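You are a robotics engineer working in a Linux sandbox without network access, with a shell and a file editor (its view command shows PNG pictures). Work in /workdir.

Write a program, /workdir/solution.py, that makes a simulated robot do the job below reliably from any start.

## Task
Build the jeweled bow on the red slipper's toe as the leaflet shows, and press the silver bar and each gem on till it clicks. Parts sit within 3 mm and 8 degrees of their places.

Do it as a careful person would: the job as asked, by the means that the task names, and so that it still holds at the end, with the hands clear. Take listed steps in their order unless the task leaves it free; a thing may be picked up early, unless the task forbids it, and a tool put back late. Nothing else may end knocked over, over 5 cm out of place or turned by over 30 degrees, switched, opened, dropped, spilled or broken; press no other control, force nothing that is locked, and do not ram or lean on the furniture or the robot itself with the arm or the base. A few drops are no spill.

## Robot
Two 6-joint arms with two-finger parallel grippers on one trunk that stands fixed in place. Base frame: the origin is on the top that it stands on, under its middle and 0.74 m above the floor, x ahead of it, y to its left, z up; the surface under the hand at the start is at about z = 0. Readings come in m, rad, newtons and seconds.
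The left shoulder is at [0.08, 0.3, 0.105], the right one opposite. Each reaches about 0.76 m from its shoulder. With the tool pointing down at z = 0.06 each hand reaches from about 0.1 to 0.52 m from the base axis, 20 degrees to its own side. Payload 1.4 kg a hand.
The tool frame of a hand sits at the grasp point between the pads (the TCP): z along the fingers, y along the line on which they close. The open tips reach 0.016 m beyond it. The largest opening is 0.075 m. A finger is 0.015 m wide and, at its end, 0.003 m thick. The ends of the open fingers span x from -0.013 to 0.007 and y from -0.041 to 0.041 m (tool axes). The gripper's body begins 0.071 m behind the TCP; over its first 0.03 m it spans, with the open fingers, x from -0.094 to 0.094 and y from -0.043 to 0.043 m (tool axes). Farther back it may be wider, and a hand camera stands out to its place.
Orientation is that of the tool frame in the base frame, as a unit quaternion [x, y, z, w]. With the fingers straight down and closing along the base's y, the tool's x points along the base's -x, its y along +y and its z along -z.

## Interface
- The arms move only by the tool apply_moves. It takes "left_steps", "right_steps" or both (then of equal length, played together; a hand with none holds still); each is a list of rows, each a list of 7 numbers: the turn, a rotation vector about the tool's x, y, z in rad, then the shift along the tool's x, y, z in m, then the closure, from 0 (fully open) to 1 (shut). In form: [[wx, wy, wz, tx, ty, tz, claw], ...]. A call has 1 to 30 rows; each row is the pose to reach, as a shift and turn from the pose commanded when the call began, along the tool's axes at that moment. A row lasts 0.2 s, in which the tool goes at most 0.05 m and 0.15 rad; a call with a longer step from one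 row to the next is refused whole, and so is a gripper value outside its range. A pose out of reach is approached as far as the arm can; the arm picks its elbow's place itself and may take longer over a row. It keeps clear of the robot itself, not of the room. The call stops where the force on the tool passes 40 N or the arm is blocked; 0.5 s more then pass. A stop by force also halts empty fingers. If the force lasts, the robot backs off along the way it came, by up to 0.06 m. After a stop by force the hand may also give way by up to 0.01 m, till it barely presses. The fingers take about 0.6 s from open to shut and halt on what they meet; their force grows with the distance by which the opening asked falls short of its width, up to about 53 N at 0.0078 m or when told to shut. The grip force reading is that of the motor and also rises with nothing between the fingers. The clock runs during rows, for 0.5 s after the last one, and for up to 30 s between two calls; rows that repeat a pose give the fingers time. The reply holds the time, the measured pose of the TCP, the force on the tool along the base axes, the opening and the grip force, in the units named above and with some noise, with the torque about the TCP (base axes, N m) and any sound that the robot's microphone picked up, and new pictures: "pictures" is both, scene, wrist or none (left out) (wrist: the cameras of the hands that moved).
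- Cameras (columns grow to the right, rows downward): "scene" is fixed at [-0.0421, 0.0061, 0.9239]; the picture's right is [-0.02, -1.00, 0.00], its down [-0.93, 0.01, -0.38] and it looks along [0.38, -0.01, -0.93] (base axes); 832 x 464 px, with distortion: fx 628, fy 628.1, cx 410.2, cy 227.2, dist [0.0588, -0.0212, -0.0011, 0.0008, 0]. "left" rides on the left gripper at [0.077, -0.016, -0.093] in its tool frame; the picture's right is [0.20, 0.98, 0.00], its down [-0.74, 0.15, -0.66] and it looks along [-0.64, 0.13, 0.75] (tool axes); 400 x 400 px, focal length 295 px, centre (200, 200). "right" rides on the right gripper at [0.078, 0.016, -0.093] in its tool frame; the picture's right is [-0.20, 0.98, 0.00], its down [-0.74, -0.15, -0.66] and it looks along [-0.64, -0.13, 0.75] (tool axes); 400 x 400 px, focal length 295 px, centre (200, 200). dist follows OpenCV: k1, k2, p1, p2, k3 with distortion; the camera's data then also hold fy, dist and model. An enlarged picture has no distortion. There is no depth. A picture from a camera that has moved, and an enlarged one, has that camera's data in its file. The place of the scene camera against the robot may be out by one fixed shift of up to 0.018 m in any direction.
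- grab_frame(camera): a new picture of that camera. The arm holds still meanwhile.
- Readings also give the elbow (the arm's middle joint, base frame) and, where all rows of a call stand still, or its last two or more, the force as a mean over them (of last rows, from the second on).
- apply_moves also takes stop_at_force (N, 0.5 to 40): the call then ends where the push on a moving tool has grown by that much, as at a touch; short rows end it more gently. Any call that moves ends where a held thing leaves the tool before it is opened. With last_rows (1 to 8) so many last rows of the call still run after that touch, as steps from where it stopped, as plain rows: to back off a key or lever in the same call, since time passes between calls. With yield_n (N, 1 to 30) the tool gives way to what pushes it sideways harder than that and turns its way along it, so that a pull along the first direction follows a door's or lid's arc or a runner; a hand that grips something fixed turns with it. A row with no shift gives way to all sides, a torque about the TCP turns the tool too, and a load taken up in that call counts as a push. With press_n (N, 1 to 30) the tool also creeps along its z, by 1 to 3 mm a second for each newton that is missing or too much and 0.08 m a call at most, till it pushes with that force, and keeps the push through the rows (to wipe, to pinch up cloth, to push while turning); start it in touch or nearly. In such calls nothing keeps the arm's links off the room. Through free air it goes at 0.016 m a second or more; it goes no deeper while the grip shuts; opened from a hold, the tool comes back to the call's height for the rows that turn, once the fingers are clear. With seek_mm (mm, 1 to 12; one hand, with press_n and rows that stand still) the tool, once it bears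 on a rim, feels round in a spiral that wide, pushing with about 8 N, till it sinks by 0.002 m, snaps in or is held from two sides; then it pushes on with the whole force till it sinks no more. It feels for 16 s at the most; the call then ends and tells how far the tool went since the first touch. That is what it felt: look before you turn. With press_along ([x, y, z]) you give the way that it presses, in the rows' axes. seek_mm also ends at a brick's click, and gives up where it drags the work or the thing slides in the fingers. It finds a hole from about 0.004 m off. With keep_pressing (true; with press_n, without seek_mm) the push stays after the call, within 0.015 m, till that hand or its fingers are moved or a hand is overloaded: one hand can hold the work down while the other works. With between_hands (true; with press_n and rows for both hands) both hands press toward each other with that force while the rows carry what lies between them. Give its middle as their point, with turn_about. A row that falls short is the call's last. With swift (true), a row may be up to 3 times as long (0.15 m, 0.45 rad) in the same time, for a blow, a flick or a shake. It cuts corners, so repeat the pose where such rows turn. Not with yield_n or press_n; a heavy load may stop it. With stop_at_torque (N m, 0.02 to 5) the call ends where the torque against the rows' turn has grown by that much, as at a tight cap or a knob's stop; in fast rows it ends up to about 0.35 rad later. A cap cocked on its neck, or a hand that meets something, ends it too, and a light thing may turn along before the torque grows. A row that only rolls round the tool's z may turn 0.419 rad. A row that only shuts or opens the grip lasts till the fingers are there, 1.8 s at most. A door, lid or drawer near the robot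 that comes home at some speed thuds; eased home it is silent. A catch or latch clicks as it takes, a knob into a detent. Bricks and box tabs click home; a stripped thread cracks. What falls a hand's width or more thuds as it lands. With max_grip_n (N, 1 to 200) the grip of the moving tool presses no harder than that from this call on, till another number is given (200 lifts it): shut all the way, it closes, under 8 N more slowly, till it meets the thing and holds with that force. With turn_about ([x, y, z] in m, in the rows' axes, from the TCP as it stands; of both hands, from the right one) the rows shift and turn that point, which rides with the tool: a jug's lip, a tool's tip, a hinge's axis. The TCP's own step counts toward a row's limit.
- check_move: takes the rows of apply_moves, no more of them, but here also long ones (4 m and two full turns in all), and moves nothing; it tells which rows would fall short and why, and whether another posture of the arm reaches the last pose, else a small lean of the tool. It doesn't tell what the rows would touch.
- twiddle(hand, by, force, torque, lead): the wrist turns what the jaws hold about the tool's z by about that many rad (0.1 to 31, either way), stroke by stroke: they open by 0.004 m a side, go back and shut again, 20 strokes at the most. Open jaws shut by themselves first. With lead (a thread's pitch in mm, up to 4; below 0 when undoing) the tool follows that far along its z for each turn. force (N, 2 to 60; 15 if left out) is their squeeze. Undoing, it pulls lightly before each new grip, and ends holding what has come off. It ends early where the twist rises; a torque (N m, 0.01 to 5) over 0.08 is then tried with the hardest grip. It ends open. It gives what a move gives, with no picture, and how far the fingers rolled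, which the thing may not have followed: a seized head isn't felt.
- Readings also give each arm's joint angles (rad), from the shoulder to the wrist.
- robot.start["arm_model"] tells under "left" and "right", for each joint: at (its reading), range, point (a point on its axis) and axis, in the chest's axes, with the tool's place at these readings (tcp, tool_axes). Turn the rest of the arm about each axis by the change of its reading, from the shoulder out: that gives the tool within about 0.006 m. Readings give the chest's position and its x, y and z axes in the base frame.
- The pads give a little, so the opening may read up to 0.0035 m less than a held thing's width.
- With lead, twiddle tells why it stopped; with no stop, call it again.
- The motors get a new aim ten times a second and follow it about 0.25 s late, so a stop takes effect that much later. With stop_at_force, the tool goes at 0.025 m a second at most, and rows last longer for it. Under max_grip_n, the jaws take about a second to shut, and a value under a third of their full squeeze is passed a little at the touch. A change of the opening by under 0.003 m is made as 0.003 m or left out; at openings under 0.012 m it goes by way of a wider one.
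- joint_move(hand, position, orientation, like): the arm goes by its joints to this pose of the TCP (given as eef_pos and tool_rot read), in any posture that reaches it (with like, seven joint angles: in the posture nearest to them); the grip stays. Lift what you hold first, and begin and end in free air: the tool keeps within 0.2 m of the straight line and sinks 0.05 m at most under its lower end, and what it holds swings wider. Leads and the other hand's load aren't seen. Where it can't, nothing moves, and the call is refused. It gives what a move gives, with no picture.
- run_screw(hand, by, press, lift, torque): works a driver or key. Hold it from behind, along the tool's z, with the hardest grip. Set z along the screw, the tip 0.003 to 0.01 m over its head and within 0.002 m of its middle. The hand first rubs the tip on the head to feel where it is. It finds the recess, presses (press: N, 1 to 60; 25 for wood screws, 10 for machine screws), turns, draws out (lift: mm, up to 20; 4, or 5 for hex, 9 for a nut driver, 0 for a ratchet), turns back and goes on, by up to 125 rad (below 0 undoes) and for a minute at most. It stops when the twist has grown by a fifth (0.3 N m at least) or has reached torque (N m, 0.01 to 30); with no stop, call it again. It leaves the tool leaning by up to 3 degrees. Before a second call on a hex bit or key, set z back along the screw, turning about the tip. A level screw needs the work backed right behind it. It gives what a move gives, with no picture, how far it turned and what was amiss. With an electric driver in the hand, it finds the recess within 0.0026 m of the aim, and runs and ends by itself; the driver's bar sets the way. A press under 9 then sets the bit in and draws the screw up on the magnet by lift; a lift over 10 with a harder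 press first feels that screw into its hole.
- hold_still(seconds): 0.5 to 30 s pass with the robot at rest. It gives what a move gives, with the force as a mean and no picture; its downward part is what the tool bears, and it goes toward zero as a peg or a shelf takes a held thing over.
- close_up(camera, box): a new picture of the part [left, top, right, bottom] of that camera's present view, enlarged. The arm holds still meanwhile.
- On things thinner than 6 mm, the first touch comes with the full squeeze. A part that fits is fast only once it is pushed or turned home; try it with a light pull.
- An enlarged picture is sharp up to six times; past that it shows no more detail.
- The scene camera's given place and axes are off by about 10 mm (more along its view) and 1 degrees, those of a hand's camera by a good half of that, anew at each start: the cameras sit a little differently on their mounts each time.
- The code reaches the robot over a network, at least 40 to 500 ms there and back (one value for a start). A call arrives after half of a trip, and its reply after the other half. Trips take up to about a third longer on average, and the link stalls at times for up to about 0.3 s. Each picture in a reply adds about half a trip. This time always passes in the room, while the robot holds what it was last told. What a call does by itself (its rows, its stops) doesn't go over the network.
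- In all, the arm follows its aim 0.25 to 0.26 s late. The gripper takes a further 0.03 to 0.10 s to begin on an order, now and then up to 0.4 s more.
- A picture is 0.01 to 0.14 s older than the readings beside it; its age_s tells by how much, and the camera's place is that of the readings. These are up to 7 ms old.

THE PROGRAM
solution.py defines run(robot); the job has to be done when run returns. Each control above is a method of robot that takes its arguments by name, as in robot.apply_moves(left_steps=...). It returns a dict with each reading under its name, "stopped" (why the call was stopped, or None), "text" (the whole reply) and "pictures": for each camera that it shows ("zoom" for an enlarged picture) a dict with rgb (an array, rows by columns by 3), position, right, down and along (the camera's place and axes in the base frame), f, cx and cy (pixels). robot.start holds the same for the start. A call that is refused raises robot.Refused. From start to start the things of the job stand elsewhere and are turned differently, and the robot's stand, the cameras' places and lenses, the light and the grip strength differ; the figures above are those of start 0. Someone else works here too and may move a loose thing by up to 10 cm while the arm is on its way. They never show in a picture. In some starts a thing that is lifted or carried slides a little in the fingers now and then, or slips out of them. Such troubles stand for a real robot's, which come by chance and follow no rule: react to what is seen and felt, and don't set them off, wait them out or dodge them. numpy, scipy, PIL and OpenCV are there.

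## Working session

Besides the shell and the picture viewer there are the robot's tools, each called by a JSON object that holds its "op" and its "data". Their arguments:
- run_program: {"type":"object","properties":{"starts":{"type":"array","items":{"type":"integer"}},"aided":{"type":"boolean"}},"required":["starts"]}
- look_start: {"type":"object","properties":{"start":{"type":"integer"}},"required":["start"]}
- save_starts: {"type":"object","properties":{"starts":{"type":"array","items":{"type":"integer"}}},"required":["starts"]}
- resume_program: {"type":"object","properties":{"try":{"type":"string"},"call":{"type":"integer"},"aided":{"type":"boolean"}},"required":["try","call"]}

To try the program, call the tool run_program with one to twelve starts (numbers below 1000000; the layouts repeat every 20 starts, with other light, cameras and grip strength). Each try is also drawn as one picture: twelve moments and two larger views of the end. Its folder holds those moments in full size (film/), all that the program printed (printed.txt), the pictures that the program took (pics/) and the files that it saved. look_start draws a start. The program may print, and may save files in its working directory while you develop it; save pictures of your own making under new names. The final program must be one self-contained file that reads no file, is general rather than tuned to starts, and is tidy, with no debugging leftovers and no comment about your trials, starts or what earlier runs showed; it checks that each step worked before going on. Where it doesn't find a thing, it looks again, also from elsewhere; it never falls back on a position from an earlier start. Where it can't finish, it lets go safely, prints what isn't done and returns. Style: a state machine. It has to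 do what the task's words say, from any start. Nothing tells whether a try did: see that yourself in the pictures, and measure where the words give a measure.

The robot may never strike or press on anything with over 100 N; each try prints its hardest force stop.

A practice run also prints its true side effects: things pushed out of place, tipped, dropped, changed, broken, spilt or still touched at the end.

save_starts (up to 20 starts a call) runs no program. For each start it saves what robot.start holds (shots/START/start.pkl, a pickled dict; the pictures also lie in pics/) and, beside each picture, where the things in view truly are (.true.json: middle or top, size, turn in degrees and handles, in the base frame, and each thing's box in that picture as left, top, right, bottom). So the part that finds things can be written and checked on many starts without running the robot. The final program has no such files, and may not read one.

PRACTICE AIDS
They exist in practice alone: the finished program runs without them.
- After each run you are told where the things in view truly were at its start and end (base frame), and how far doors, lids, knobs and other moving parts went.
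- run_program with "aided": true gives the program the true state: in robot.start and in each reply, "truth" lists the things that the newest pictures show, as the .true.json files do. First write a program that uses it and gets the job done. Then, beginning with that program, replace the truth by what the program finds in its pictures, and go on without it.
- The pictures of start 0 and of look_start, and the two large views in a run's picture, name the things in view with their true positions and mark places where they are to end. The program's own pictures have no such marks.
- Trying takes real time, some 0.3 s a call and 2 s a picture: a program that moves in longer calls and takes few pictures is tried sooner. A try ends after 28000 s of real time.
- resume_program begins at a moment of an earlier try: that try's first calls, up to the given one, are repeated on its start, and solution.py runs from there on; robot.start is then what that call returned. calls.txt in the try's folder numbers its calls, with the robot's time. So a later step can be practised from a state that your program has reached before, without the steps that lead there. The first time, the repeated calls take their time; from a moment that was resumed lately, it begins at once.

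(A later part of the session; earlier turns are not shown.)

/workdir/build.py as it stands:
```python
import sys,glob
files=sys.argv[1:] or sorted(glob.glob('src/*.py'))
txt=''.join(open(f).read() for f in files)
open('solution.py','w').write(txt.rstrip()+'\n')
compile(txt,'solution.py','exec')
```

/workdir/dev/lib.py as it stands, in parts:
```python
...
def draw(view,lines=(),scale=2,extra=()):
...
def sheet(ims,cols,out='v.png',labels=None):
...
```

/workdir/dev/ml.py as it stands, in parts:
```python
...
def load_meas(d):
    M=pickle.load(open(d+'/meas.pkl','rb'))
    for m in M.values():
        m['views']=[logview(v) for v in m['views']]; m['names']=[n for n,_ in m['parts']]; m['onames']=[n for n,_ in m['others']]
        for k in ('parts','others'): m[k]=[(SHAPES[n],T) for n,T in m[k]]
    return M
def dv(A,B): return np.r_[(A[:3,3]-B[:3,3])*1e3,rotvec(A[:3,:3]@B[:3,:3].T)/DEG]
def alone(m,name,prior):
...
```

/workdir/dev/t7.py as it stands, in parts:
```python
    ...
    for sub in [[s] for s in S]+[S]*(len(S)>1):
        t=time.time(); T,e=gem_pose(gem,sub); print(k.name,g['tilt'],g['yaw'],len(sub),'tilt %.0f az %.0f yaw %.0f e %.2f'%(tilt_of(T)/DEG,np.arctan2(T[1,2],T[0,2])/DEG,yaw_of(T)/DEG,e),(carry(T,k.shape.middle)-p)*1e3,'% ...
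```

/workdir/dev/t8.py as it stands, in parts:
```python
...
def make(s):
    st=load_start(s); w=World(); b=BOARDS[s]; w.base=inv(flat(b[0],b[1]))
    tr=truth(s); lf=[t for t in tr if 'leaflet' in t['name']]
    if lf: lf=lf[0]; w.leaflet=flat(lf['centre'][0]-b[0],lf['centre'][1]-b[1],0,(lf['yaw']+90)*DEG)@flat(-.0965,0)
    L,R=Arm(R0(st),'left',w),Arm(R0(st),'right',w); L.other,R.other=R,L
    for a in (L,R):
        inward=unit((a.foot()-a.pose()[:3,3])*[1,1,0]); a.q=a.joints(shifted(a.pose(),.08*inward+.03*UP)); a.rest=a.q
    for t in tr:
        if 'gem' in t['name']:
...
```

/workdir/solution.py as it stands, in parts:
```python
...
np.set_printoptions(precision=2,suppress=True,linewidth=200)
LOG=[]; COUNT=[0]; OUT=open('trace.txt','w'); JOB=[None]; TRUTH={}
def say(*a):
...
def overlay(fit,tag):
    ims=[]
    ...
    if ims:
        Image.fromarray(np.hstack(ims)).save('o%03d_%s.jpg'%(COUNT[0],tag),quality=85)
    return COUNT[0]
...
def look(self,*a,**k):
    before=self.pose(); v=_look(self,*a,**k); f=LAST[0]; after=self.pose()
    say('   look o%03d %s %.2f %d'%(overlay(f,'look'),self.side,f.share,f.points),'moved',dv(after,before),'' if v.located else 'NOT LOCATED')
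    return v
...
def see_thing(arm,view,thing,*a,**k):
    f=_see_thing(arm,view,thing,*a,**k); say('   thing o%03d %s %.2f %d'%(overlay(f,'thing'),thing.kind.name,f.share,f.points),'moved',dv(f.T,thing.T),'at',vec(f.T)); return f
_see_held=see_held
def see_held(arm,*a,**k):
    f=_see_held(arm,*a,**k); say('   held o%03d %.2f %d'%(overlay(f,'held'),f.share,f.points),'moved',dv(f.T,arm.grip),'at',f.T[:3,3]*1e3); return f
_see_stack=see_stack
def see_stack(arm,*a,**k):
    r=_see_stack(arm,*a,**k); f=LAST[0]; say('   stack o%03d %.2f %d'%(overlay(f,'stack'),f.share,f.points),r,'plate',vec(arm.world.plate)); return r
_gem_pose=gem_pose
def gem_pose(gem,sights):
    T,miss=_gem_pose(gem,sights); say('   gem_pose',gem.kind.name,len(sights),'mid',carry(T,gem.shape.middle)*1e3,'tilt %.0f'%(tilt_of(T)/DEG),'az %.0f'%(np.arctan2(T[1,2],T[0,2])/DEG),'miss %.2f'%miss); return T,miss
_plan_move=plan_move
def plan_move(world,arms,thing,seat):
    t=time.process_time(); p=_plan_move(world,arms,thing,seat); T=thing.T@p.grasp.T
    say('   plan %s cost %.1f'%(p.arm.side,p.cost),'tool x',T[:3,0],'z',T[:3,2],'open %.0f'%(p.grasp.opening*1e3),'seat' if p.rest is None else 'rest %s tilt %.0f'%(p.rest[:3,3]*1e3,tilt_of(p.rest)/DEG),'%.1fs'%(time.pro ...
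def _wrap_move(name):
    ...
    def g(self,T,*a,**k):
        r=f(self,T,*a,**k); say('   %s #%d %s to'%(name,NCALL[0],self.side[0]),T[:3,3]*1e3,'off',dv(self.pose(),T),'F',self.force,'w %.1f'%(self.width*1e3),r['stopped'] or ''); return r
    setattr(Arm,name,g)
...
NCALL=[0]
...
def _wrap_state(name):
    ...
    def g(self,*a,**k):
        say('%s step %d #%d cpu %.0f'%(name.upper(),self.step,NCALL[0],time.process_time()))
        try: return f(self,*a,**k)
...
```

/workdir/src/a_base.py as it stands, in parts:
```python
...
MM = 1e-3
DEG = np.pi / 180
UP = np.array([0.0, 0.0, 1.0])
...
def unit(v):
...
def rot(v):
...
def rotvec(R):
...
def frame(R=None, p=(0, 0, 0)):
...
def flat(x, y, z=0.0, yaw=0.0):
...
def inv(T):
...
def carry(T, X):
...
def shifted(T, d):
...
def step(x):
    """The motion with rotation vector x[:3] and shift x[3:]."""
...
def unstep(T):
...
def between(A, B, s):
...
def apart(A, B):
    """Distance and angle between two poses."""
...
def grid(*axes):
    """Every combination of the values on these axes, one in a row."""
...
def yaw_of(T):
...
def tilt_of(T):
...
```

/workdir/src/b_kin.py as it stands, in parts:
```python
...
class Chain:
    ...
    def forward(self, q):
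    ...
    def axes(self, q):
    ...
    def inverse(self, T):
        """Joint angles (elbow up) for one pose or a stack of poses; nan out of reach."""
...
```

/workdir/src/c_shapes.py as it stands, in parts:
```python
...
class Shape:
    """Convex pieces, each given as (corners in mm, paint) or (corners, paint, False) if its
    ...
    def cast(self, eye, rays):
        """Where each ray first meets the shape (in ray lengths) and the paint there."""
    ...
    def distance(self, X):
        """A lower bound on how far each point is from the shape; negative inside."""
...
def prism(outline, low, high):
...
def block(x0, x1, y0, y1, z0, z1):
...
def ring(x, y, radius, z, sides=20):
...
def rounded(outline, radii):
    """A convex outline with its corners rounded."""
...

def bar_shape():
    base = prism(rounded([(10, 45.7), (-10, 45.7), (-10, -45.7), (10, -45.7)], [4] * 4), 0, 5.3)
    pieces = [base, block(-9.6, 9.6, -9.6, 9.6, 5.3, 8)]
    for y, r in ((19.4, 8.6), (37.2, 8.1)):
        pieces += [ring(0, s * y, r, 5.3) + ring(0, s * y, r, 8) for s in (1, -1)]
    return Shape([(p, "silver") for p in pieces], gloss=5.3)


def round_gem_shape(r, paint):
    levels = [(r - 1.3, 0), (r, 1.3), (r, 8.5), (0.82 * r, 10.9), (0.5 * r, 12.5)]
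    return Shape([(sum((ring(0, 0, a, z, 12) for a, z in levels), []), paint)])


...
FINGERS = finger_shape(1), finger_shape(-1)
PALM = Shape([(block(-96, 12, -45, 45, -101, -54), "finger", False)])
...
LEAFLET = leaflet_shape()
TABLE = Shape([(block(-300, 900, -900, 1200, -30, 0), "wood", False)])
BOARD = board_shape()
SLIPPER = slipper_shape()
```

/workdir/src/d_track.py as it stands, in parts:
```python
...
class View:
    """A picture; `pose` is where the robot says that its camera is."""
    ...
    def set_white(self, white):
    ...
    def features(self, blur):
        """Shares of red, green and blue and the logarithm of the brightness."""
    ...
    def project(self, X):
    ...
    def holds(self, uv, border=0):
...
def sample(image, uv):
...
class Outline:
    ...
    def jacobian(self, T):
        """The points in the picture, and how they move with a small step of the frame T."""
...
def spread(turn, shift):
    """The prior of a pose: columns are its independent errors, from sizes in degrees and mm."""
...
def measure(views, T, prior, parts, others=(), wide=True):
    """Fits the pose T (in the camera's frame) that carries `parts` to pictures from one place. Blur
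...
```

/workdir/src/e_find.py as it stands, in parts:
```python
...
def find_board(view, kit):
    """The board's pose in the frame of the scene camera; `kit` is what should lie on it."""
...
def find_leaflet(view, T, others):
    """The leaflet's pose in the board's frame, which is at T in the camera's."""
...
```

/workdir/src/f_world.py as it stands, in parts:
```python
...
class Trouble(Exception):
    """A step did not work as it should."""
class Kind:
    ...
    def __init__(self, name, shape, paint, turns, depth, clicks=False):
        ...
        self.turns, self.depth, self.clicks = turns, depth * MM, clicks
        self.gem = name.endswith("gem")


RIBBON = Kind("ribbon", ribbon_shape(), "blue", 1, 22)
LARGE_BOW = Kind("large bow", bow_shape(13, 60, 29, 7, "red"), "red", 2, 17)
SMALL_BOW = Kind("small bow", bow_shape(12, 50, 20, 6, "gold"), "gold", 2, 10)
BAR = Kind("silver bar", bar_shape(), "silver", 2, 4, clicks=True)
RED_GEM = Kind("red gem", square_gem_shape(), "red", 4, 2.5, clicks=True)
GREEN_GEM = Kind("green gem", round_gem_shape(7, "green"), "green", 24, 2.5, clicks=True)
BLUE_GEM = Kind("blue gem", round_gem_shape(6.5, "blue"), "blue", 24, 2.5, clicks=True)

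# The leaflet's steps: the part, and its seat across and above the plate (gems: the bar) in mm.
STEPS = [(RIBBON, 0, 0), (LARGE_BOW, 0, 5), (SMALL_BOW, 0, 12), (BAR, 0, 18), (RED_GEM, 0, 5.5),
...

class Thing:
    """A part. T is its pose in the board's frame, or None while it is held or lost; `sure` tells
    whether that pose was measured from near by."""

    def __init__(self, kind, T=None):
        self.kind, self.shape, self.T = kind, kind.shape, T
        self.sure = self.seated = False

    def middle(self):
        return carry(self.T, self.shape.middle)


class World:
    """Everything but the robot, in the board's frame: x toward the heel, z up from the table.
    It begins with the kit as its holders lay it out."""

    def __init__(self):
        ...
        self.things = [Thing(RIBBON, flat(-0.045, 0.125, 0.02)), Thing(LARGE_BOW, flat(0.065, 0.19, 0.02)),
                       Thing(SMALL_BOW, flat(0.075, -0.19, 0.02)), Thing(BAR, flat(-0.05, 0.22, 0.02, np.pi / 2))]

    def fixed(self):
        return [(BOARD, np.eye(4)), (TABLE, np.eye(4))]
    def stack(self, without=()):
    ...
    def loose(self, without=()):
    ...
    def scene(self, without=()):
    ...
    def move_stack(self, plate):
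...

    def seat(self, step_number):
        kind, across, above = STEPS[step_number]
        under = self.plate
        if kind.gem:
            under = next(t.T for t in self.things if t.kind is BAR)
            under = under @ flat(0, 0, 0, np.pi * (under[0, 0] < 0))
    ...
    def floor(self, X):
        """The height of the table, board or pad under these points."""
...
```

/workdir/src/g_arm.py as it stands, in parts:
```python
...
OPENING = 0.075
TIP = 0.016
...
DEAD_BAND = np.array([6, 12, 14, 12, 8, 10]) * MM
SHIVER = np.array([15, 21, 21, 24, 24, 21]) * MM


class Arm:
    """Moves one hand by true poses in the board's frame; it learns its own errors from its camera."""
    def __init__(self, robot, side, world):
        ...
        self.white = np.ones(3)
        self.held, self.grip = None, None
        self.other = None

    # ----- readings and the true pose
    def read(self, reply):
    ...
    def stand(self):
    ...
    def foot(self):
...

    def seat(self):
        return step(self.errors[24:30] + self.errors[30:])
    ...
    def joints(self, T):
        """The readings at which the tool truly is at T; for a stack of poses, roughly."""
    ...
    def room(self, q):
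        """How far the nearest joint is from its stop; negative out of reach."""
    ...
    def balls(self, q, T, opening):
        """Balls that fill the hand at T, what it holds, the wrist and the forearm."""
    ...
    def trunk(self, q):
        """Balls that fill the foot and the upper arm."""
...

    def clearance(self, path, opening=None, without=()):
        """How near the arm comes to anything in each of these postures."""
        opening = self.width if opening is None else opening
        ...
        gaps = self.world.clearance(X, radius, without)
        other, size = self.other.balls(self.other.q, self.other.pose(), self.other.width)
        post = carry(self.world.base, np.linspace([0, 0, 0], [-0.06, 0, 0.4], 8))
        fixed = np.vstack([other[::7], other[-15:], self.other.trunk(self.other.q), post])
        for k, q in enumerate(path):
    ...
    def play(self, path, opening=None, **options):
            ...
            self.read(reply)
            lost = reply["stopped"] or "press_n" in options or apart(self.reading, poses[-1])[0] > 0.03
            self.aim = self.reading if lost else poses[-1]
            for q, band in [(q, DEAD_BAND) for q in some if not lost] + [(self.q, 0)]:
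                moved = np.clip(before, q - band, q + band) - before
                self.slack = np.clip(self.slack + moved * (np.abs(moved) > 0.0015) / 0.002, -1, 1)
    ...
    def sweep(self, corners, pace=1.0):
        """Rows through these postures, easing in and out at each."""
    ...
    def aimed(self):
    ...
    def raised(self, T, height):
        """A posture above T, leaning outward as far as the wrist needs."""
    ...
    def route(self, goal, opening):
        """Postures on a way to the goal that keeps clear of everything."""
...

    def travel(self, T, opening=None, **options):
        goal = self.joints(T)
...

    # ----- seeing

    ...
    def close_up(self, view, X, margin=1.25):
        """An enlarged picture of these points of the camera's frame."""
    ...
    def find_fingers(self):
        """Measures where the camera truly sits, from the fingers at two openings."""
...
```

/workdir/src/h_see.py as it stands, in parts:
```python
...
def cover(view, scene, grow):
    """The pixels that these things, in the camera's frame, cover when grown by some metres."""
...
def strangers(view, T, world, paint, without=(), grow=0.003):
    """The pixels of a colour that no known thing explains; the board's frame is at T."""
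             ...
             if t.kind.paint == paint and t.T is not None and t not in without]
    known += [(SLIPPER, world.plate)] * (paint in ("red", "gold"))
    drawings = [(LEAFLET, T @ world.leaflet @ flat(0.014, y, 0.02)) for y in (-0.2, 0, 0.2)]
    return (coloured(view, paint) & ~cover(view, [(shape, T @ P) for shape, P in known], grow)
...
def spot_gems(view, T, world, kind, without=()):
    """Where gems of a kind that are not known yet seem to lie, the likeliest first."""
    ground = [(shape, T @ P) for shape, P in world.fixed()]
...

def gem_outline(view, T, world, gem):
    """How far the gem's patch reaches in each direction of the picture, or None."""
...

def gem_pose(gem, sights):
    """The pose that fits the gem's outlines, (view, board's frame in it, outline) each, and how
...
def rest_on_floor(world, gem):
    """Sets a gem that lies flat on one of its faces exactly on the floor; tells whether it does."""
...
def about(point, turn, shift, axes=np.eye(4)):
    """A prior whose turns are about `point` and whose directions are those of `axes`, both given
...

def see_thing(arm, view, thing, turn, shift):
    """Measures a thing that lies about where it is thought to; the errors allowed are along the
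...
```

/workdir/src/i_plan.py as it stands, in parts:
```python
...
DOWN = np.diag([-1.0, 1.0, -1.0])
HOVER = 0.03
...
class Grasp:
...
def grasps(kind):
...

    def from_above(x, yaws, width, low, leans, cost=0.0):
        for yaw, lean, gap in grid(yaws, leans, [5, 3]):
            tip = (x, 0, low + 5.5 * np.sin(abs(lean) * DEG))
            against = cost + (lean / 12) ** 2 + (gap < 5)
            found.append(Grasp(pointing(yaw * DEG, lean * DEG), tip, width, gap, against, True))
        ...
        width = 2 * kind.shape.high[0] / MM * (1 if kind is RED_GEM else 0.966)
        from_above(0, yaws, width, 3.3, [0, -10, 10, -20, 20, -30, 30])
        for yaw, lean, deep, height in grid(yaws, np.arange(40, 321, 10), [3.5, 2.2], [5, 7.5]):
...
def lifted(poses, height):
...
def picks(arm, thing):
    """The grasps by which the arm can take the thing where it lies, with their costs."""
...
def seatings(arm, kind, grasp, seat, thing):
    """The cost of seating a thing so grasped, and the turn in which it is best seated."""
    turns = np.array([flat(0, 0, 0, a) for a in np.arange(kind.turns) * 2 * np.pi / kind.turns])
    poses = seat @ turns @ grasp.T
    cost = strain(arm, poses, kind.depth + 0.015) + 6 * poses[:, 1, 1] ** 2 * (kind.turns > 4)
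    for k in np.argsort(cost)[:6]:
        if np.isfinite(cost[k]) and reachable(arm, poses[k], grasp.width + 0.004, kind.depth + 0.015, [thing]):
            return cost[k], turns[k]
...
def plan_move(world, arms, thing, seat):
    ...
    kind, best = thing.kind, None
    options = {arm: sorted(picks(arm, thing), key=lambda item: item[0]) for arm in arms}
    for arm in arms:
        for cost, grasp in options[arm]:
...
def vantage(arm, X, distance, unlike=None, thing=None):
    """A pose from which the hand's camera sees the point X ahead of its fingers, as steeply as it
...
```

View /workdir/v.png

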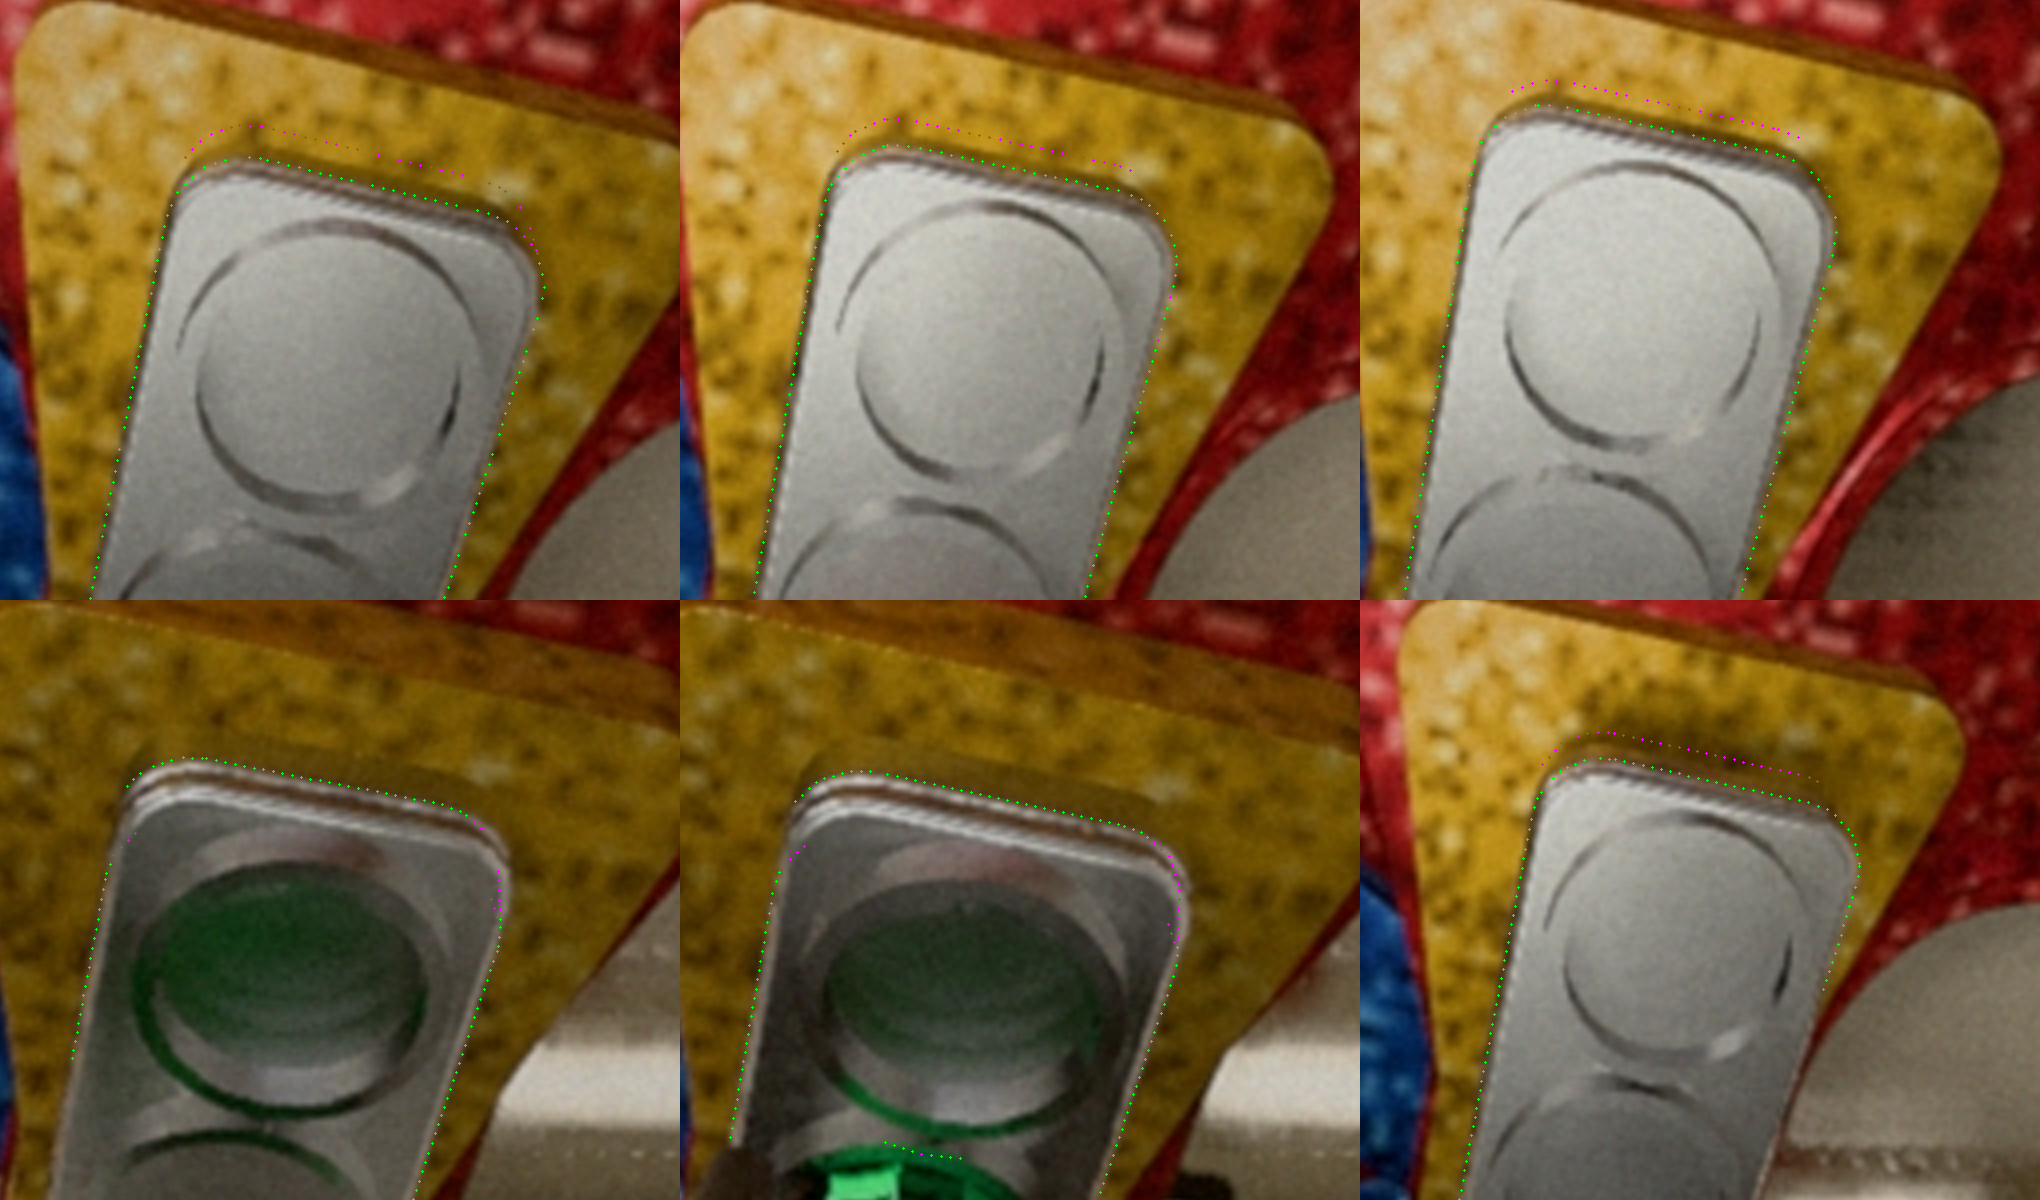

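```bash
cd /workdir && python3 - <<'E'
p='src/c_shapes.py'; s=open(p).read()
a=s.index('def bar_shape'); b=s.index('def round_gem_shape')
s=s[:a]+'''def bar_shape():
    """Its sides mirror what lies under it, so they are drawn in under its upper rim."""
    rim = prism(rounded([(10, 45.7), (-10, 45.7), (-10, -45.7), (10, -45.7)], [4] * 4), 4.3, 5.3)
    pieces = [rim + block(-5, 5, -39, 39, 0, 0), block(-9.6, 9.6, -9.6, 9.6, 5.3, 8)]
    for y, r in ((19.4, 8.6), (37.2, 8.1)):
        pieces += [ring(0, s * y, r, 5.3) + ring(0, s * y, r, 8) for s in (1, -1)]
    return Shape([(p, "silver") for p in pieces])


'''+s[b:]
open(p,'w').write(s)
E
cat > dev/t9.py <<'E'
exec(open('/workdir/dev/ml.py').read())
M=load_meas('runs/013_start9'); ims=[]
for n in (38,45,47,54,56):
    m=M[n]
    f,d=alone(m,'BAR',spread((.1,.1,2),(1.2,1.2,.1)))
    print(n,'%.2f %d'%(f.share,f.points),d)
for n in (31,33,35):
    m=M[n]; f=measure(m['views'],m['T'],m['prior'],m['parts'],m['others'],**m['k']); ims.append(draw(m['views'][0],f.outlines,2)); print(n,'%.2f %d'%(f.share,f.points),dv(inv(m['T'])@f.T,np.eye(4)))
sheet(ims,3)
E
python3 dev/t9.py
```

```text
38 0.93 232 [ 0.07 -0.01  0.02 -0.06 -0.    0.12]
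45 0.92 183 [-0.01 -0.11  0.01 -0.02 -0.01  0.09]
47 0.87 217 [ 0.22  0.27 -0.   -0.02  0.    0.39]
54 0.90 161 [-0.11  0.36  0.02 -0.03 -0.01  0.03]
56 0.95 183 [-0.07  0.33  0.06 -0.17 -0.   -0.03]
31 0.88 220 [ 0.05  0.14 -0.02  0.01  0.   -0.1 ]
33 0.78 195 [-0.07  0.53 -0.03  0.03  0.    0.08]
35 0.91 180 [-0.07  0.76 -0.24 -0.39 -0.11 -0.65]
```

View /workdir/v.png

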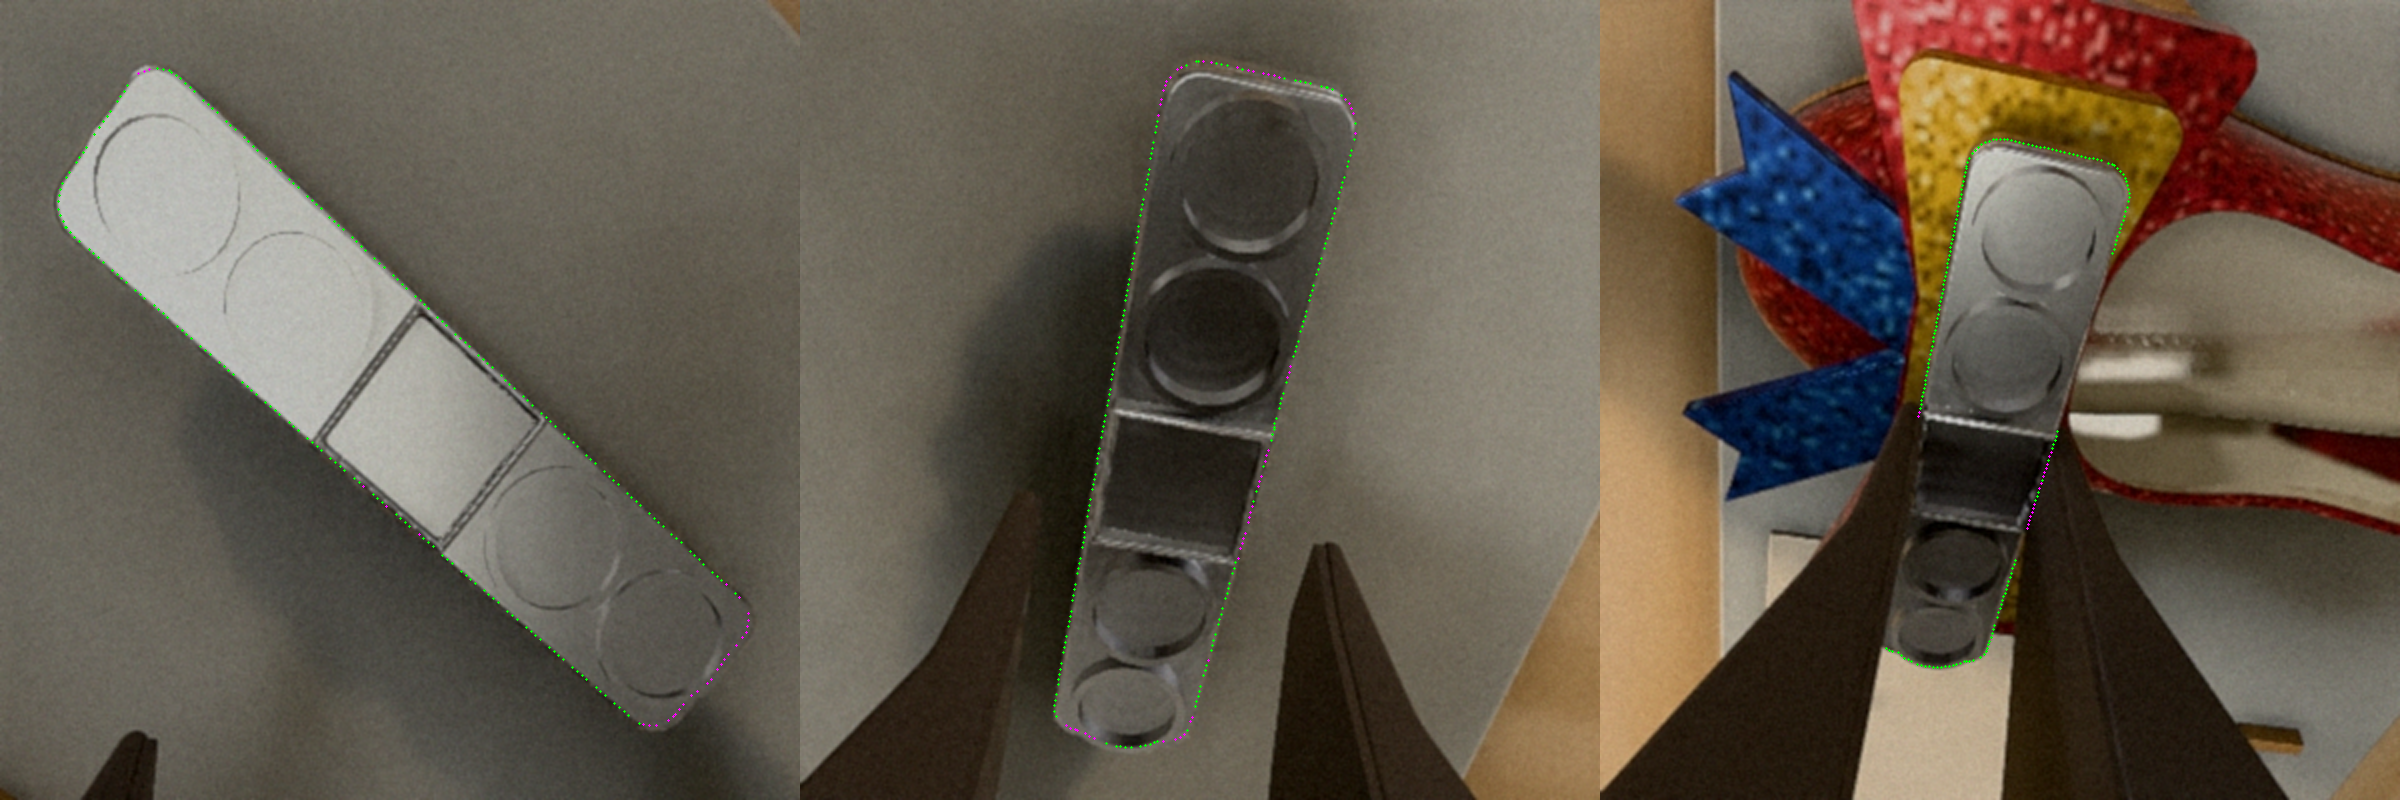

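```bash
cd /workdir && python3 - <<'E'
def sub(p,a,b,cnt=1):
    s=open(p).read(); assert a in s,(p,a); open(p,'w').write(s.replace(a,b,cnt))
def cut(p,a,b,new):
    s=open(p).read(); i=s.index(a); j=s.index(b,i) if b else len(s); open(p,'w').write(s[:i]+new+s[j:])

# ---- world
p='src/f_world.py'
cut(p,'class Thing:','class World','''class Thing:
    """A part. T is its pose in the board's frame, or None while it is held or lost; `sure` tells
    whether that pose was measured from near by, and `sights` are the outlines seen of it there."""

    def __init__(self, kind, T=None):
        self.kind, self.shape, self.T = kind, kind.shape, T
        self.sure, self.seated, self.sights = False, False, []

    def middle(self):
        return carry(self.T, self.shape.middle)

    def guess(self, T):
        self.T, self.sure, self.sights = T, False, []


''')
sub(p,'''Thing(BAR, flat(-0.05, 0.22, 0.02, np.pi / 2))]
''','''Thing(BAR, flat(-0.05, 0.22, 0.02, np.pi / 2))]
        self.things += [Thing(kind) for kind, _, _ in STEPS if kind.gem]
''')
cut(p,'    def seat(self','    def clearance','''    def seat(self, step_number):
        kind, across, above = STEPS[step_number]
        return self.plate @ flat(0, across * MM, above * MM)

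''')
cut(p,"# The leaflet's steps",'class Thing','''# The leaflet's steps: the part, and its seat across and above the slipper's plate in mm.
STEPS = [(RIBBON, 0, 0), (LARGE_BOW, 0, 5), (SMALL_BOW, 0, 12), (BAR, 0, 18), (RED_GEM, 0, 23.5),
         (GREEN_GEM, 19.4, 23.5), (GREEN_GEM, -19.4, 23.5), (BLUE_GEM, 37.2, 23.5), (BLUE_GEM, -37.2, 23.5)]


''')

# ---- arm
p='src/g_arm.py'
sub(p,'''SHIVER = np.array([15, 21, 21, 24, 24, 21]) * MM
''','''SHIVER = np.array([15, 21, 21, 24, 24, 21]) * MM
STIFFNESS = np.array([80, 80, 80, 10, 10, 10])
PUSHES = (12, 19, 26, 32)
''')
sub(p,'''        self.held, self.grip = None, None
        self.other = None
''','''        self.held = self.grip = self.other = None
        self.ready = self.clicked = False
        inward = unit((self.foot() - self.pose()[:3, 3]) * [1, 1, 0])
        self.rest = self.raised(shifted(self.pose(), 0.09 * inward), 0.19)[0]
''')
sub(p,'''        """How near the arm comes to anything in each of these postures."""''','''        """How near the arm comes to anything in each of these postures, with the other one at rest."""''')
sub(p,'''self.other.balls(self.other.q, self.other.pose(), self.other.width)''','''self.other.balls(self.other.rest, self.other.pose(self.other.rest), OPENING)''')
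sub(p,'''self.other.trunk(self.other.q), post''','''self.other.trunk(self.other.rest), post''')
sub(p,'''            lost = reply["stopped"] or "press_n" in options or apart(self.reading, poses[-1])[0] > 0.03
            self.aim = self.reading if lost else poses[-1]
            for q, band in [(q, DEAD_BAND) for q in some if not lost] + [(self.q, 0)]:
''','''            self.clicked |= any(sound in str(reply.get("heard")) for sound in ("snap", "click"))
            self.aim = self.reading if reply["stopped"] else poses[-1]
            for q, band in [(q, DEAD_BAND) for q in some if not reply["stopped"]] + [(self.q, 0)]:
''')
cut(p,'    def travel(self','    # ----- seeing','''    def reach(self, T):
        q = self.joints(T)
        if self.room(q) < 0:
            raise Trouble(f"the {self.side} arm cannot reach there")
        return q

    def go(self, path, opening=None, **options):
        reply = self.play(list(path), opening, **options)
        if reply["stopped"]:
            raise Trouble(f"the {self.side} arm was stopped: {reply['stopped']}")
        return reply

    def travel(self, T, opening=None, **options):
        goal = self.reach(T)
        corners = self.route(goal, max(self.width, opening or 0))
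        return self.go(self.sweep([self.aimed()] + corners[1:]) + [goal], opening, **options)

    def park(self):
        if np.abs(self.q - self.rest).max() > 0.15:
            self.travel(self.pose(self.rest))

    def straight(self, T, pace, hold):
        """Postures on the straight line to T, at about `pace` metres a row."""
        A, B = self.aim, self.chain.forward(self.reach(T))
        length, turn = apart(A, B)
        rows = int(max(length / pace, turn / 0.04)) + 1
        shares = (1 - np.cos(np.pi * np.minimum(np.arange(1, rows + hold + 1) / rows, 1))) / 2
        path = self.chain.inverse(np.array([between(A, B, s) for s in shares]))
        if not np.isfinite(path).all():
            raise Trouble(f"the {self.side} arm cannot reach there")
        return self.within(path)

    def within(self, path):
        return np.clip(path, self.chain.range[:, 0] + 0.004, self.chain.range[:, 1] - 0.004)

    def line(self, T, pace=0.008, opening=None, **options):
        return self.go(self.straight(T, pace, 1), opening, **options)

    def shivering(self, path):
        """Adds a shiver that dies away, which frees the joints from their friction and centres
        their play. It is signed so as to move the fingertips least."""
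        shivers = grid(*[(1, -1)] * 6) * SHIVER
        J = self.chain.jacobian(self.q, carry(self.reading, [0, 0, TIP]))[3:]
        shiver = shivers[np.linalg.norm(shivers @ J.T, axis=1).argmin()]
        left = np.arange(len(path))[::-1]
        return self.within(path + np.outer((-1.0) ** left * np.minimum(left / 9, 1), shiver))

    def settle(self, T, pace=0.005, touching=False, **options):
        """Goes straight to T and comes to rest there exactly."""
        self.slack = np.zeros(6)
        reply = self.go(self.shivering(self.straight(T, pace, 9)), **options)
        self.slack = np.zeros(6)
        if not touching:
            self.aim = between(self.aim, self.reading, 0.9 if apart(self.aim, self.reading)[0] > 0.002 else 0.35)
        return reply

    def set_fingers(self, opening):
        return self.go([self.aimed()] * 2, opening)

    def bearing(self, q, X, force):
        """The posture to aim at so that the tool's point X, resting at q, pushes with that force."""
        J = self.chain.jacobian(q, carry(self.chain.forward(q), X))[3:]
        return q + J.T @ (force @ self.stand()[:3, :3]) / STIFFNESS

    def press(self, X, way):
        """Pushes with the tool's point X, harder step by step, till there is a click; then eases off."""
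        touch = self.q
        for force in PUSHES:
            if self.clicked:
                break
            a, b = self.aimed(), self.bearing(touch, X, force * way)
            if self.play(list(self.shivering([a + (b - a) * min(k / 4, 1) for k in range(1, 8)])))["stopped"]:
                break
        self.go(self.sweep([self.aimed(), touch], 0.5))

''')

# ---- seeing
p='src/h_see.py'
sub(p,'''    known += [(SLIPPER, world.plate)] * (paint in ("red", "gold"))
''','''    known += world.stack()
''')
sub(p,'''    """Where gems of a kind that are not known yet seem to lie, the likeliest first."""''','''    """Where gems of a kind seem to lie, but for the known ones; the likeliest first."""''')
sub(p,'''def gem_outline(''','''def spot_part(view, T, world, thing):
    """The level pose in which a flat part best fits what no known thing explains, or None."""
    if thing.kind is BAR:
        colour, light = np.split(view.features(1.0), [3], 2)
        slope = np.hypot(*np.gradient(light[..., 0])) * view.f / carry(T, [0, 0, 0])[2] * MM
        known = [(shape, T @ P) for shape, P in world.scene([thing])[2:]]
        sign = np.minimum(slope / 0.03, 1) * (np.ptp(colour, axis=2) < 0.1) * ~cover(view, known, 0.003)
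    else:
        sign = strangers(view, T, world, thing.kind.paint, [thing])
    xs, ys, near = (np.arange(-r, r + MM, 2 * MM) for r in (0.26, 0.44, 0.074))
    spots = grid(xs, ys, [0.02]).reshape(len(xs), len(ys), 3)
    uv = view.project(carry(T, spots))
    plan = (sample(sign.astype(np.float32), uv) * view.holds(uv)).astype(np.float32)
    best = 0.35, None
    for yaw in np.arange(0, 360 / thing.kind.turns, 5) * DEG:
        gap = thing.shape.distance(grid(near, near, [0.0048]) @ rot(UP * yaw)).reshape(len(near), -1)
        inside, around = gap < 0.0005, (gap > 0.003) & (gap < 0.009)
        score = cv2.filter2D(plan, -1, inside / inside.sum() - around / around.sum())
        if score.max() > best[0]:
            best = score.max(), frame(rot(UP * yaw), spots.reshape(-1, 3)[score.argmax()] - UP * 0.004)
    return best[1]


def gem_outline(''')
cut(p,'def see_thing',None,'''def framed(arm, view, thing):
    """An enlarged picture of a thing."""
    T = inv(arm.mount) @ arm.grip if thing is arm.held else inv(arm.camera()) @ thing.T
    return arm.close_up(view, carry(T, thing.shape.points), 2.2 if thing.kind.gem else 1.25)


def see_thing(arm, near, thing, turn, shift):
    """Measures a thing that lies about where it is thought to; the errors allowed are along the
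    board's axes. Returns the fit, in the board's frame."""
    camera = arm.camera()
    prior = about(thing.shape.middle, turn, shift, inv(thing.T))
    fit = measure([near], inv(camera) @ thing.T, prior, [(thing.shape, np.eye(4))], arm.around([thing]))
    fit.T = camera @ fit.T
    return fit


def see_part(arm, view, thing):
    """Measures a loose flat part wherever it lies in the picture; tells whether it was found."""
    near = framed(arm, view, thing)
    fit = see_thing(arm, near, thing, (0.1, 0.1, 2), (2, 2, 0.1))
    if fit.share < 0.65 or fit.points < 60:
        before, thing.T = thing.T, spot_part(view, inv(arm.camera()), arm.world, thing)
        if thing.T is None or np.linalg.norm((thing.T - before)[:2, 3]) < 0.004:
            thing.T = before
        else:
            near = framed(arm, view, thing)
        fit = max(fit, see_thing(arm, near, thing, (3, 3, 4), (4, 4, 4)), key=lambda f: f.share)
    thing.T = fit.T
    return fit.share > 0.55 and fit.points >= 60


def hidden(arm, thing):
    """Whether anything stands between the hand's camera and a part of the thing."""
    X = carry(inv(arm.camera()) @ thing.T, thing.shape.middle + 1.15 * (thing.shape.points - thing.shape.middle))
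    return (cast(arm.around([thing])[2:], unit(X))[0] < np.linalg.norm(X, axis=1)).any()


def see_gem(arm, view, gem):
    """Measures a loose gem wherever it lies in the picture; tells whether it was found."""
    world, T = arm.world, inv(arm.camera())
    moves = [X - gem.middle() for X in spot_gems(view, T, world, gem.kind, [gem])]
    if not moves:
        return False
    move = min(moves, key=np.linalg.norm)
    if not gem.sights or np.linalg.norm(move[:2]) > 0.005:
        gem.guess(shifted(gem.T, move))
    near = framed(arm, view, gem)
    outline = None if hidden(arm, gem) else gem_outline(near, T, world, gem)
    if outline is not None:
        gem.sights = gem.sights[-2:] + [(near, T, outline)]
        gem.T, miss = gem_pose(gem, gem.sights)
        if miss > 0.3:
            gem.sights = gem.sights[-1:]
            gem.T, miss = gem_pose(gem, gem.sights)
    tip, sink = (0.1, 0.1) if rest_on_floor(world, gem) else (3, 0.7)
    fit = see_thing(arm, near, gem, (tip, tip, 3), (1, 1, sink))
    if fit.share > 0.55:
        gem.T = fit.T
    return fit.share > 0.55 or outline is not None and miss < 0.3


def see_held(arm, near, turn, shift):
    """Measures how the held thing sits in the hand; the errors allowed are along the tool's axes."""
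    thing, T = arm.held, inv(arm.mount) @ arm.grip
    prior = about(carry(inv(arm.grip), [0, 0, TIP - 0.003]), turn, shift, inv(arm.grip))
    if thing.kind.turns > 4:
        prior = np.c_[prior, [0, 0, 8 * DEG, 0, 0, 0]]
    fit = measure([near], T, prior, [(thing.shape, np.eye(4))], arm.around()[:-1])
    fit.T = arm.mount @ fit.T
    return fit


def crown(world):
    """The uppermost things on the slipper that are fast to one another."""
    seated = [t for t in world.things if t.seated]
    return [t for t in seated if t.kind.clicks] or seated[-1:]


def see_stack(arm, near, turn, shift):
    """Measures where the slipper stands by what is uppermost on it. Returns the plate's fit."""
    world, camera, top = arm.world, arm.camera(), crown(arm.world)
    parts = [(t.shape, inv(world.plate) @ t.T) for t in top] or [(SLIPPER, np.eye(4))]
    droop = 5 if top and top[0].kind is RIBBON else 0.1
    others = [(shape, T) for shape, T in arm.around(top) if top or shape is not SLIPPER]
    fit = measure([near], inv(camera) @ world.plate, spread((0.1, droop, turn), (shift, shift, 0.1)), parts, others)
    plate = camera @ fit.T
    fit.T = flat(*plate[:2, 3], world.plate[2, 3], yaw_of(plate))
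    return fit
''')

# ---- planning
p='src/i_plan.py'
sub(p,'''    def from_above(x, yaws, width, low, leans, cost=0.0):
        for yaw, lean, gap in grid(yaws, leans, [5, 3]):
            tip = (x, 0, low + 5.5 * np.sin(abs(lean) * DEG))
''','''    def from_above(x, yaws, width, low, leans, cost=0.0):
        for yaw, lean, gap in grid(yaws, leans, [5, 3]):
            tip = (x, 0, low + (3.5 if kind.gem else 5.5) * np.sin(abs(lean) * DEG))
''')
sub(p,'from_above(0, yaws, width, 3.3,','from_above(0, yaws, width, 4.3,')
sub(p,'''    for k in np.argsort(cost)[:6]:
        if np.isfinite(cost[k]) and reach''','''    for k in np.flatnonzero(np.isfinite(cost)) if kind.clicks else []:
        q = arm.bearing(arm.joints(poses[k]), inv(grasp.T)[:3, 3], -PUSHES[-1] * UP)
        cost[k] += 20 * max(-arm.room(q), 0)
    for k in np.argsort(cost)[:6]:
        if np.isfinite(cost[k]) and reach''')
sub(p,'''    options = {arm: sorted(picks(arm, thing), key=lambda item: item[0]) for arm in arms}
''','''    options = {arm: sorted(((cost + (not arm.ready), grasp) for cost, grasp in picks(arm, thing)),
                           key=lambda item: item[0]) for arm in arms}
''')
E
cat > src/j_job.py <<'E'

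# ---------------------------------------------------------------- the job

NUDGES = np.array([(0, 0, 0), (0, 0, 0), (0, 1.5, 0), (0, -1.5, 0), (1.5, 0, 0), (-1.5, 0, 0)]) * MM
SETBACKS = 10


class Job:
    """The state machine. Each state is a method that returns the next state."""

    def __init__(self, robot):
        self.robot, self.world, self.arms = robot, World(), []
        self.step = self.setbacks = self.attempt = 0
        self.thing = self.plan = self.origin = self.scene = None
        self.lookouts, self.blanks = None, []

    def run(self):
        state = self.survey
        while state:
            try:
                state = state()
            except (Trouble, self.robot.Refused) as trouble:
                print(f"Setback: {trouble}")
                self.setbacks += 1
                state = None if state == self.finish else self.recover if self.setbacks <= SETBACKS else self.finish
        for kind, _, _ in STEPS[self.step:]:
            print(f"Not done: the {kind.name} is not fitted")

    # ----- looking about

    def overview(self, corners=None):
        """A picture of the scene camera: all of it, or the part that shows these points."""
        size = self.robot.start["pictures"]["scene"]["rgb"].shape[1::-1]
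        box = [0, 0, *size]
        if corners is not None:
            uv = np.clip(self.scene.project(carry(self.scene.board, corners)), 0, size)
            box = [int(v) for v in (*uv.min(0), *uv.max(0))]
        view = View(self.robot.close_up(camera="scene", box=box)["pictures"]["zoom"])
        if corners is not None:
            view.set_white(self.scene.white)
        return view

    def notice(self, view, T):
        """Takes note of the loose things in a picture that are lost or only roughly known."""
        world = self.world
        for kind in (RED_GEM, GREEN_GEM, BLUE_GEM):
            vague = [t for t in world.things if t.kind is kind and not t.sure and not t.seated]
            for X in spot_gems(view, T, world, kind, vague) if vague else []:
                near = [t for t in vague if t.T is not None and np.linalg.norm(t.middle() - X) < 0.025]
                lost = [t for t in vague if t.T is None and not self.blank(X)]
                for gem in (near + lost)[:1]:
                    gem.guess(frame(None, X - kind.shape.middle))
                    vague.remove(gem)
        for thing in world.things:
            if thing.T is None and not thing.kind.gem:
                found = spot_part(view, T, world, thing)
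                if found is not None and not self.blank(found[:3, 3]):
                    thing.guess(found)

    def blank(self, X):
        return any(np.linalg.norm((X - spot)[:2]) < 0.012 for spot in self.blanks)

    def use(self, arm):
        """Gets the other arm out of the way; an arm that is used for the first time finds its bearings."""
        arm.other.park()
        if arm.ready:
            return
        arm.find_fingers()
        side, seen, last = np.sign(arm.foot()[1]), 0, None
        for x, y in [(-0.06, 0.1), (-0.04, -0.1), (-0.06, 0.2), (0.04, 0.22), (-0.1, 0.26), (0.04, 0.1)]:
            X = np.array([x, y * side, 0.015])
            found = vantage(arm, X, 0.26, last) if seen < 2 else None
            if found:
                seen += arm.look(arm.travel(found[1], 0.05, pictures="wrist")).located
                last = unit(X - arm.camera()[:3, 3])
        if not seen:
            raise Trouble(f"the {arm.side} camera does not show the board")
        arm.ready = True

    def watch(self, X, distance, unlike=None, thing=None):
        """Brings the handier camera to the point X and takes a picture."""
        found = {arm: vantage(arm, X, distance, unlike, thing) for arm in self.arms}
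        cost = {arm: v[0] + 6 * np.linalg.norm(X - arm.foot()) + 2 * (not arm.ready) for arm, v in found.items() if v}
        if not cost:
            raise Trouble("no camera gets near enough")
        arm = min(cost, key=cost.get)
        self.use(arm)
        pose = (vantage(arm, X, distance, unlike, thing) or found[arm])[1]
        return arm, arm.look(arm.travel(pose, 0.05, pictures="wrist"), [thing])

    def size_up(self, arm, view):
        """Measures the thing whose turn it is; tells whether it is in view."""
        found = (see_gem if self.thing.kind.gem else see_part)(arm, view, self.thing)
        self.thing.sure = found
        if found:
            self.notice(view, inv(arm.camera()))
        return found

    def find_grip(self, arm, near):
        """Measures how the held thing sits, allowing more if it seems to have slid."""
        fit = see_held(arm, near, (0.7, 2, 0.7), (1.0, 0.3, 0.7))
        if fit.share < 0.75:
            fit = max(fit, see_held(arm, near, (2, 8, 2), (3, 0.5, 3)), key=lambda f: f.share)
        if fit.share < 0.45:
            raise Trouble(f"the {arm.held.kind.name} is not in the hand as it should be")
        arm.grip = fit.T

    def find_stack(self, arm, near):
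        """Measures where the slipper stands; tells whether enough of it is in view."""
        for turn, shift in ((0.8, 1.5), (3, 5)):
            fit = see_stack(arm, near, turn, shift)
            if fit.share > 0.6 and fit.points > 40:
                self.world.move_stack(fit.T)
                return True
        return False

    def stack_picture(self, arm, view):
        X = grid([-0.03, 0.015], [-0.05, 0.05], [0, 0.025]) * (1 if crown(self.world) else 0.5)
        return arm.close_up(view, carry(inv(arm.camera()) @ self.world.plate, X), 1.1)

    def goal(self, above):
        """The hand's pose that puts the held thing so far above its seat."""
        seat = shifted(self.world.seat(self.step), NUDGES[self.attempt % len(NUDGES)])
        return lifted(seat @ self.plan.turn @ inv(self.plan.arm.grip), above)

    def way(self):
        """The direction to press in: down, and inward near the bar's ends so that the slipper stays upright."""
        return unit(self.world.plate[:3, :3] @ [0, -STEPS[self.step][1] / 250, -1])

    # ----- states

    def survey(self):
        """Finds the board, the leaflet and the gems, and draws the arms back."""
        world, view = self.world, self.overview()
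        fit = find_board(view, [(BOARD, np.eye(4))] + world.stack() + world.loose())
        if fit.share < 0.4:
            raise Trouble("the board is not in view")
        self.scene, view.board, board = view, fit.T, view.pose @ fit.T
        world.base = inv(flat(*board[:2, 3], 0, yaw_of(board)))
        world.leaflet = find_leaflet(view, fit.T, world.fixed() + world.stack() + world.loose()).T
        left, right = self.arms = [Arm(self.robot, side, world) for side in ("left", "right")]
        left.other, right.other = right, left
        for arm in self.arms:
            arm.white = view.white
            arm.go(arm.sweep([arm.aimed(), arm.rest]))
        self.notice(self.overview(grid([-0.2, 0.2], [-0.36, 0.36], [0])), self.scene.board)
        return self.inspect

    def inspect(self):
        """Measures where the slipper stands."""
        last = None
        for _ in range(3):
            arm, view = self.watch(self.world.plate[:3, 3], 0.17, last)
            if self.find_stack(arm, self.stack_picture(arm, view)):
                return self.choose
            last = unit(self.world.plate[:3, 3] - arm.camera()[:3, 3])
        raise Trouble("the slipper is not in view")

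    def choose(self):
        if self.step == len(STEPS):
            return self.finish
        kind = STEPS[self.step][0]
        known = [t for t in self.world.things if t.kind is kind and not t.seated and t.T is not None]
        if not known:
            return self.search
        self.thing = self.thing if self.thing in known else known[0]
        return self.think if self.thing.sure or not (kind.gem or self.setbacks) else self.locate

    def search(self):
        """Takes one more picture in search of a lost part: first from above, then by the hands' cameras."""
        if self.lookouts is None:
            spots = grid([-0.17, -0.06, 0.06], np.arange(-0.36, 0.37, 0.12), [0.012])
            last = np.zeros(3) if self.origin is None else self.origin[:3, 3]
            self.lookouts = list(spots[np.argsort(-np.linalg.norm(spots - last, axis=1))])
            for arm in self.arms:
                arm.park()
            self.notice(self.overview(grid([-0.26, 0.2], [-0.44, 0.44], [0])), self.scene.board)
        elif self.lookouts:
            X = self.lookouts.pop()
            if any(vantage(arm, X, 0.24) for arm in self.arms):
                arm, view = self.watch(X, 0.24)
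                self.notice(view, inv(arm.camera()))
        else:
            print(f"The {STEPS[self.step][0].name} is nowhere to be seen")
            return self.finish
        return self.choose

    def locate(self):
        """Measures the part from near by; a gem that does not plainly stand upright, from two sides."""
        thing, last, found = self.thing, None, False
        self.origin = thing.T
        for _ in range(2):
            arm, view = self.watch(thing.middle(), 0.17 if thing.kind.gem else 0.2, last, thing)
            before, last = thing.T, unit(thing.middle() - arm.camera()[:3, 3])
            found = self.size_up(arm, view)
            if found and (tilt_of(thing.T) < DEG or not thing.kind.gem):
                break
            thing.T = thing.T if found else before
        if not found:
            self.blanks.append(thing.middle())
            thing.guess(None)
            return self.choose
        self.lookouts, self.blanks = None, []
        return self.think

    def think(self):
        self.plan = plan_move(self.world, self.arms, self.thing, self.world.seat(self.step))
        self.use(self.plan.arm)
        return self.approach

    def approach(self):
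        """Goes over the part and makes sure that it still lies as planned."""
        thing, arm, grasp, before = self.thing, self.plan.arm, self.plan.grasp, self.thing.T
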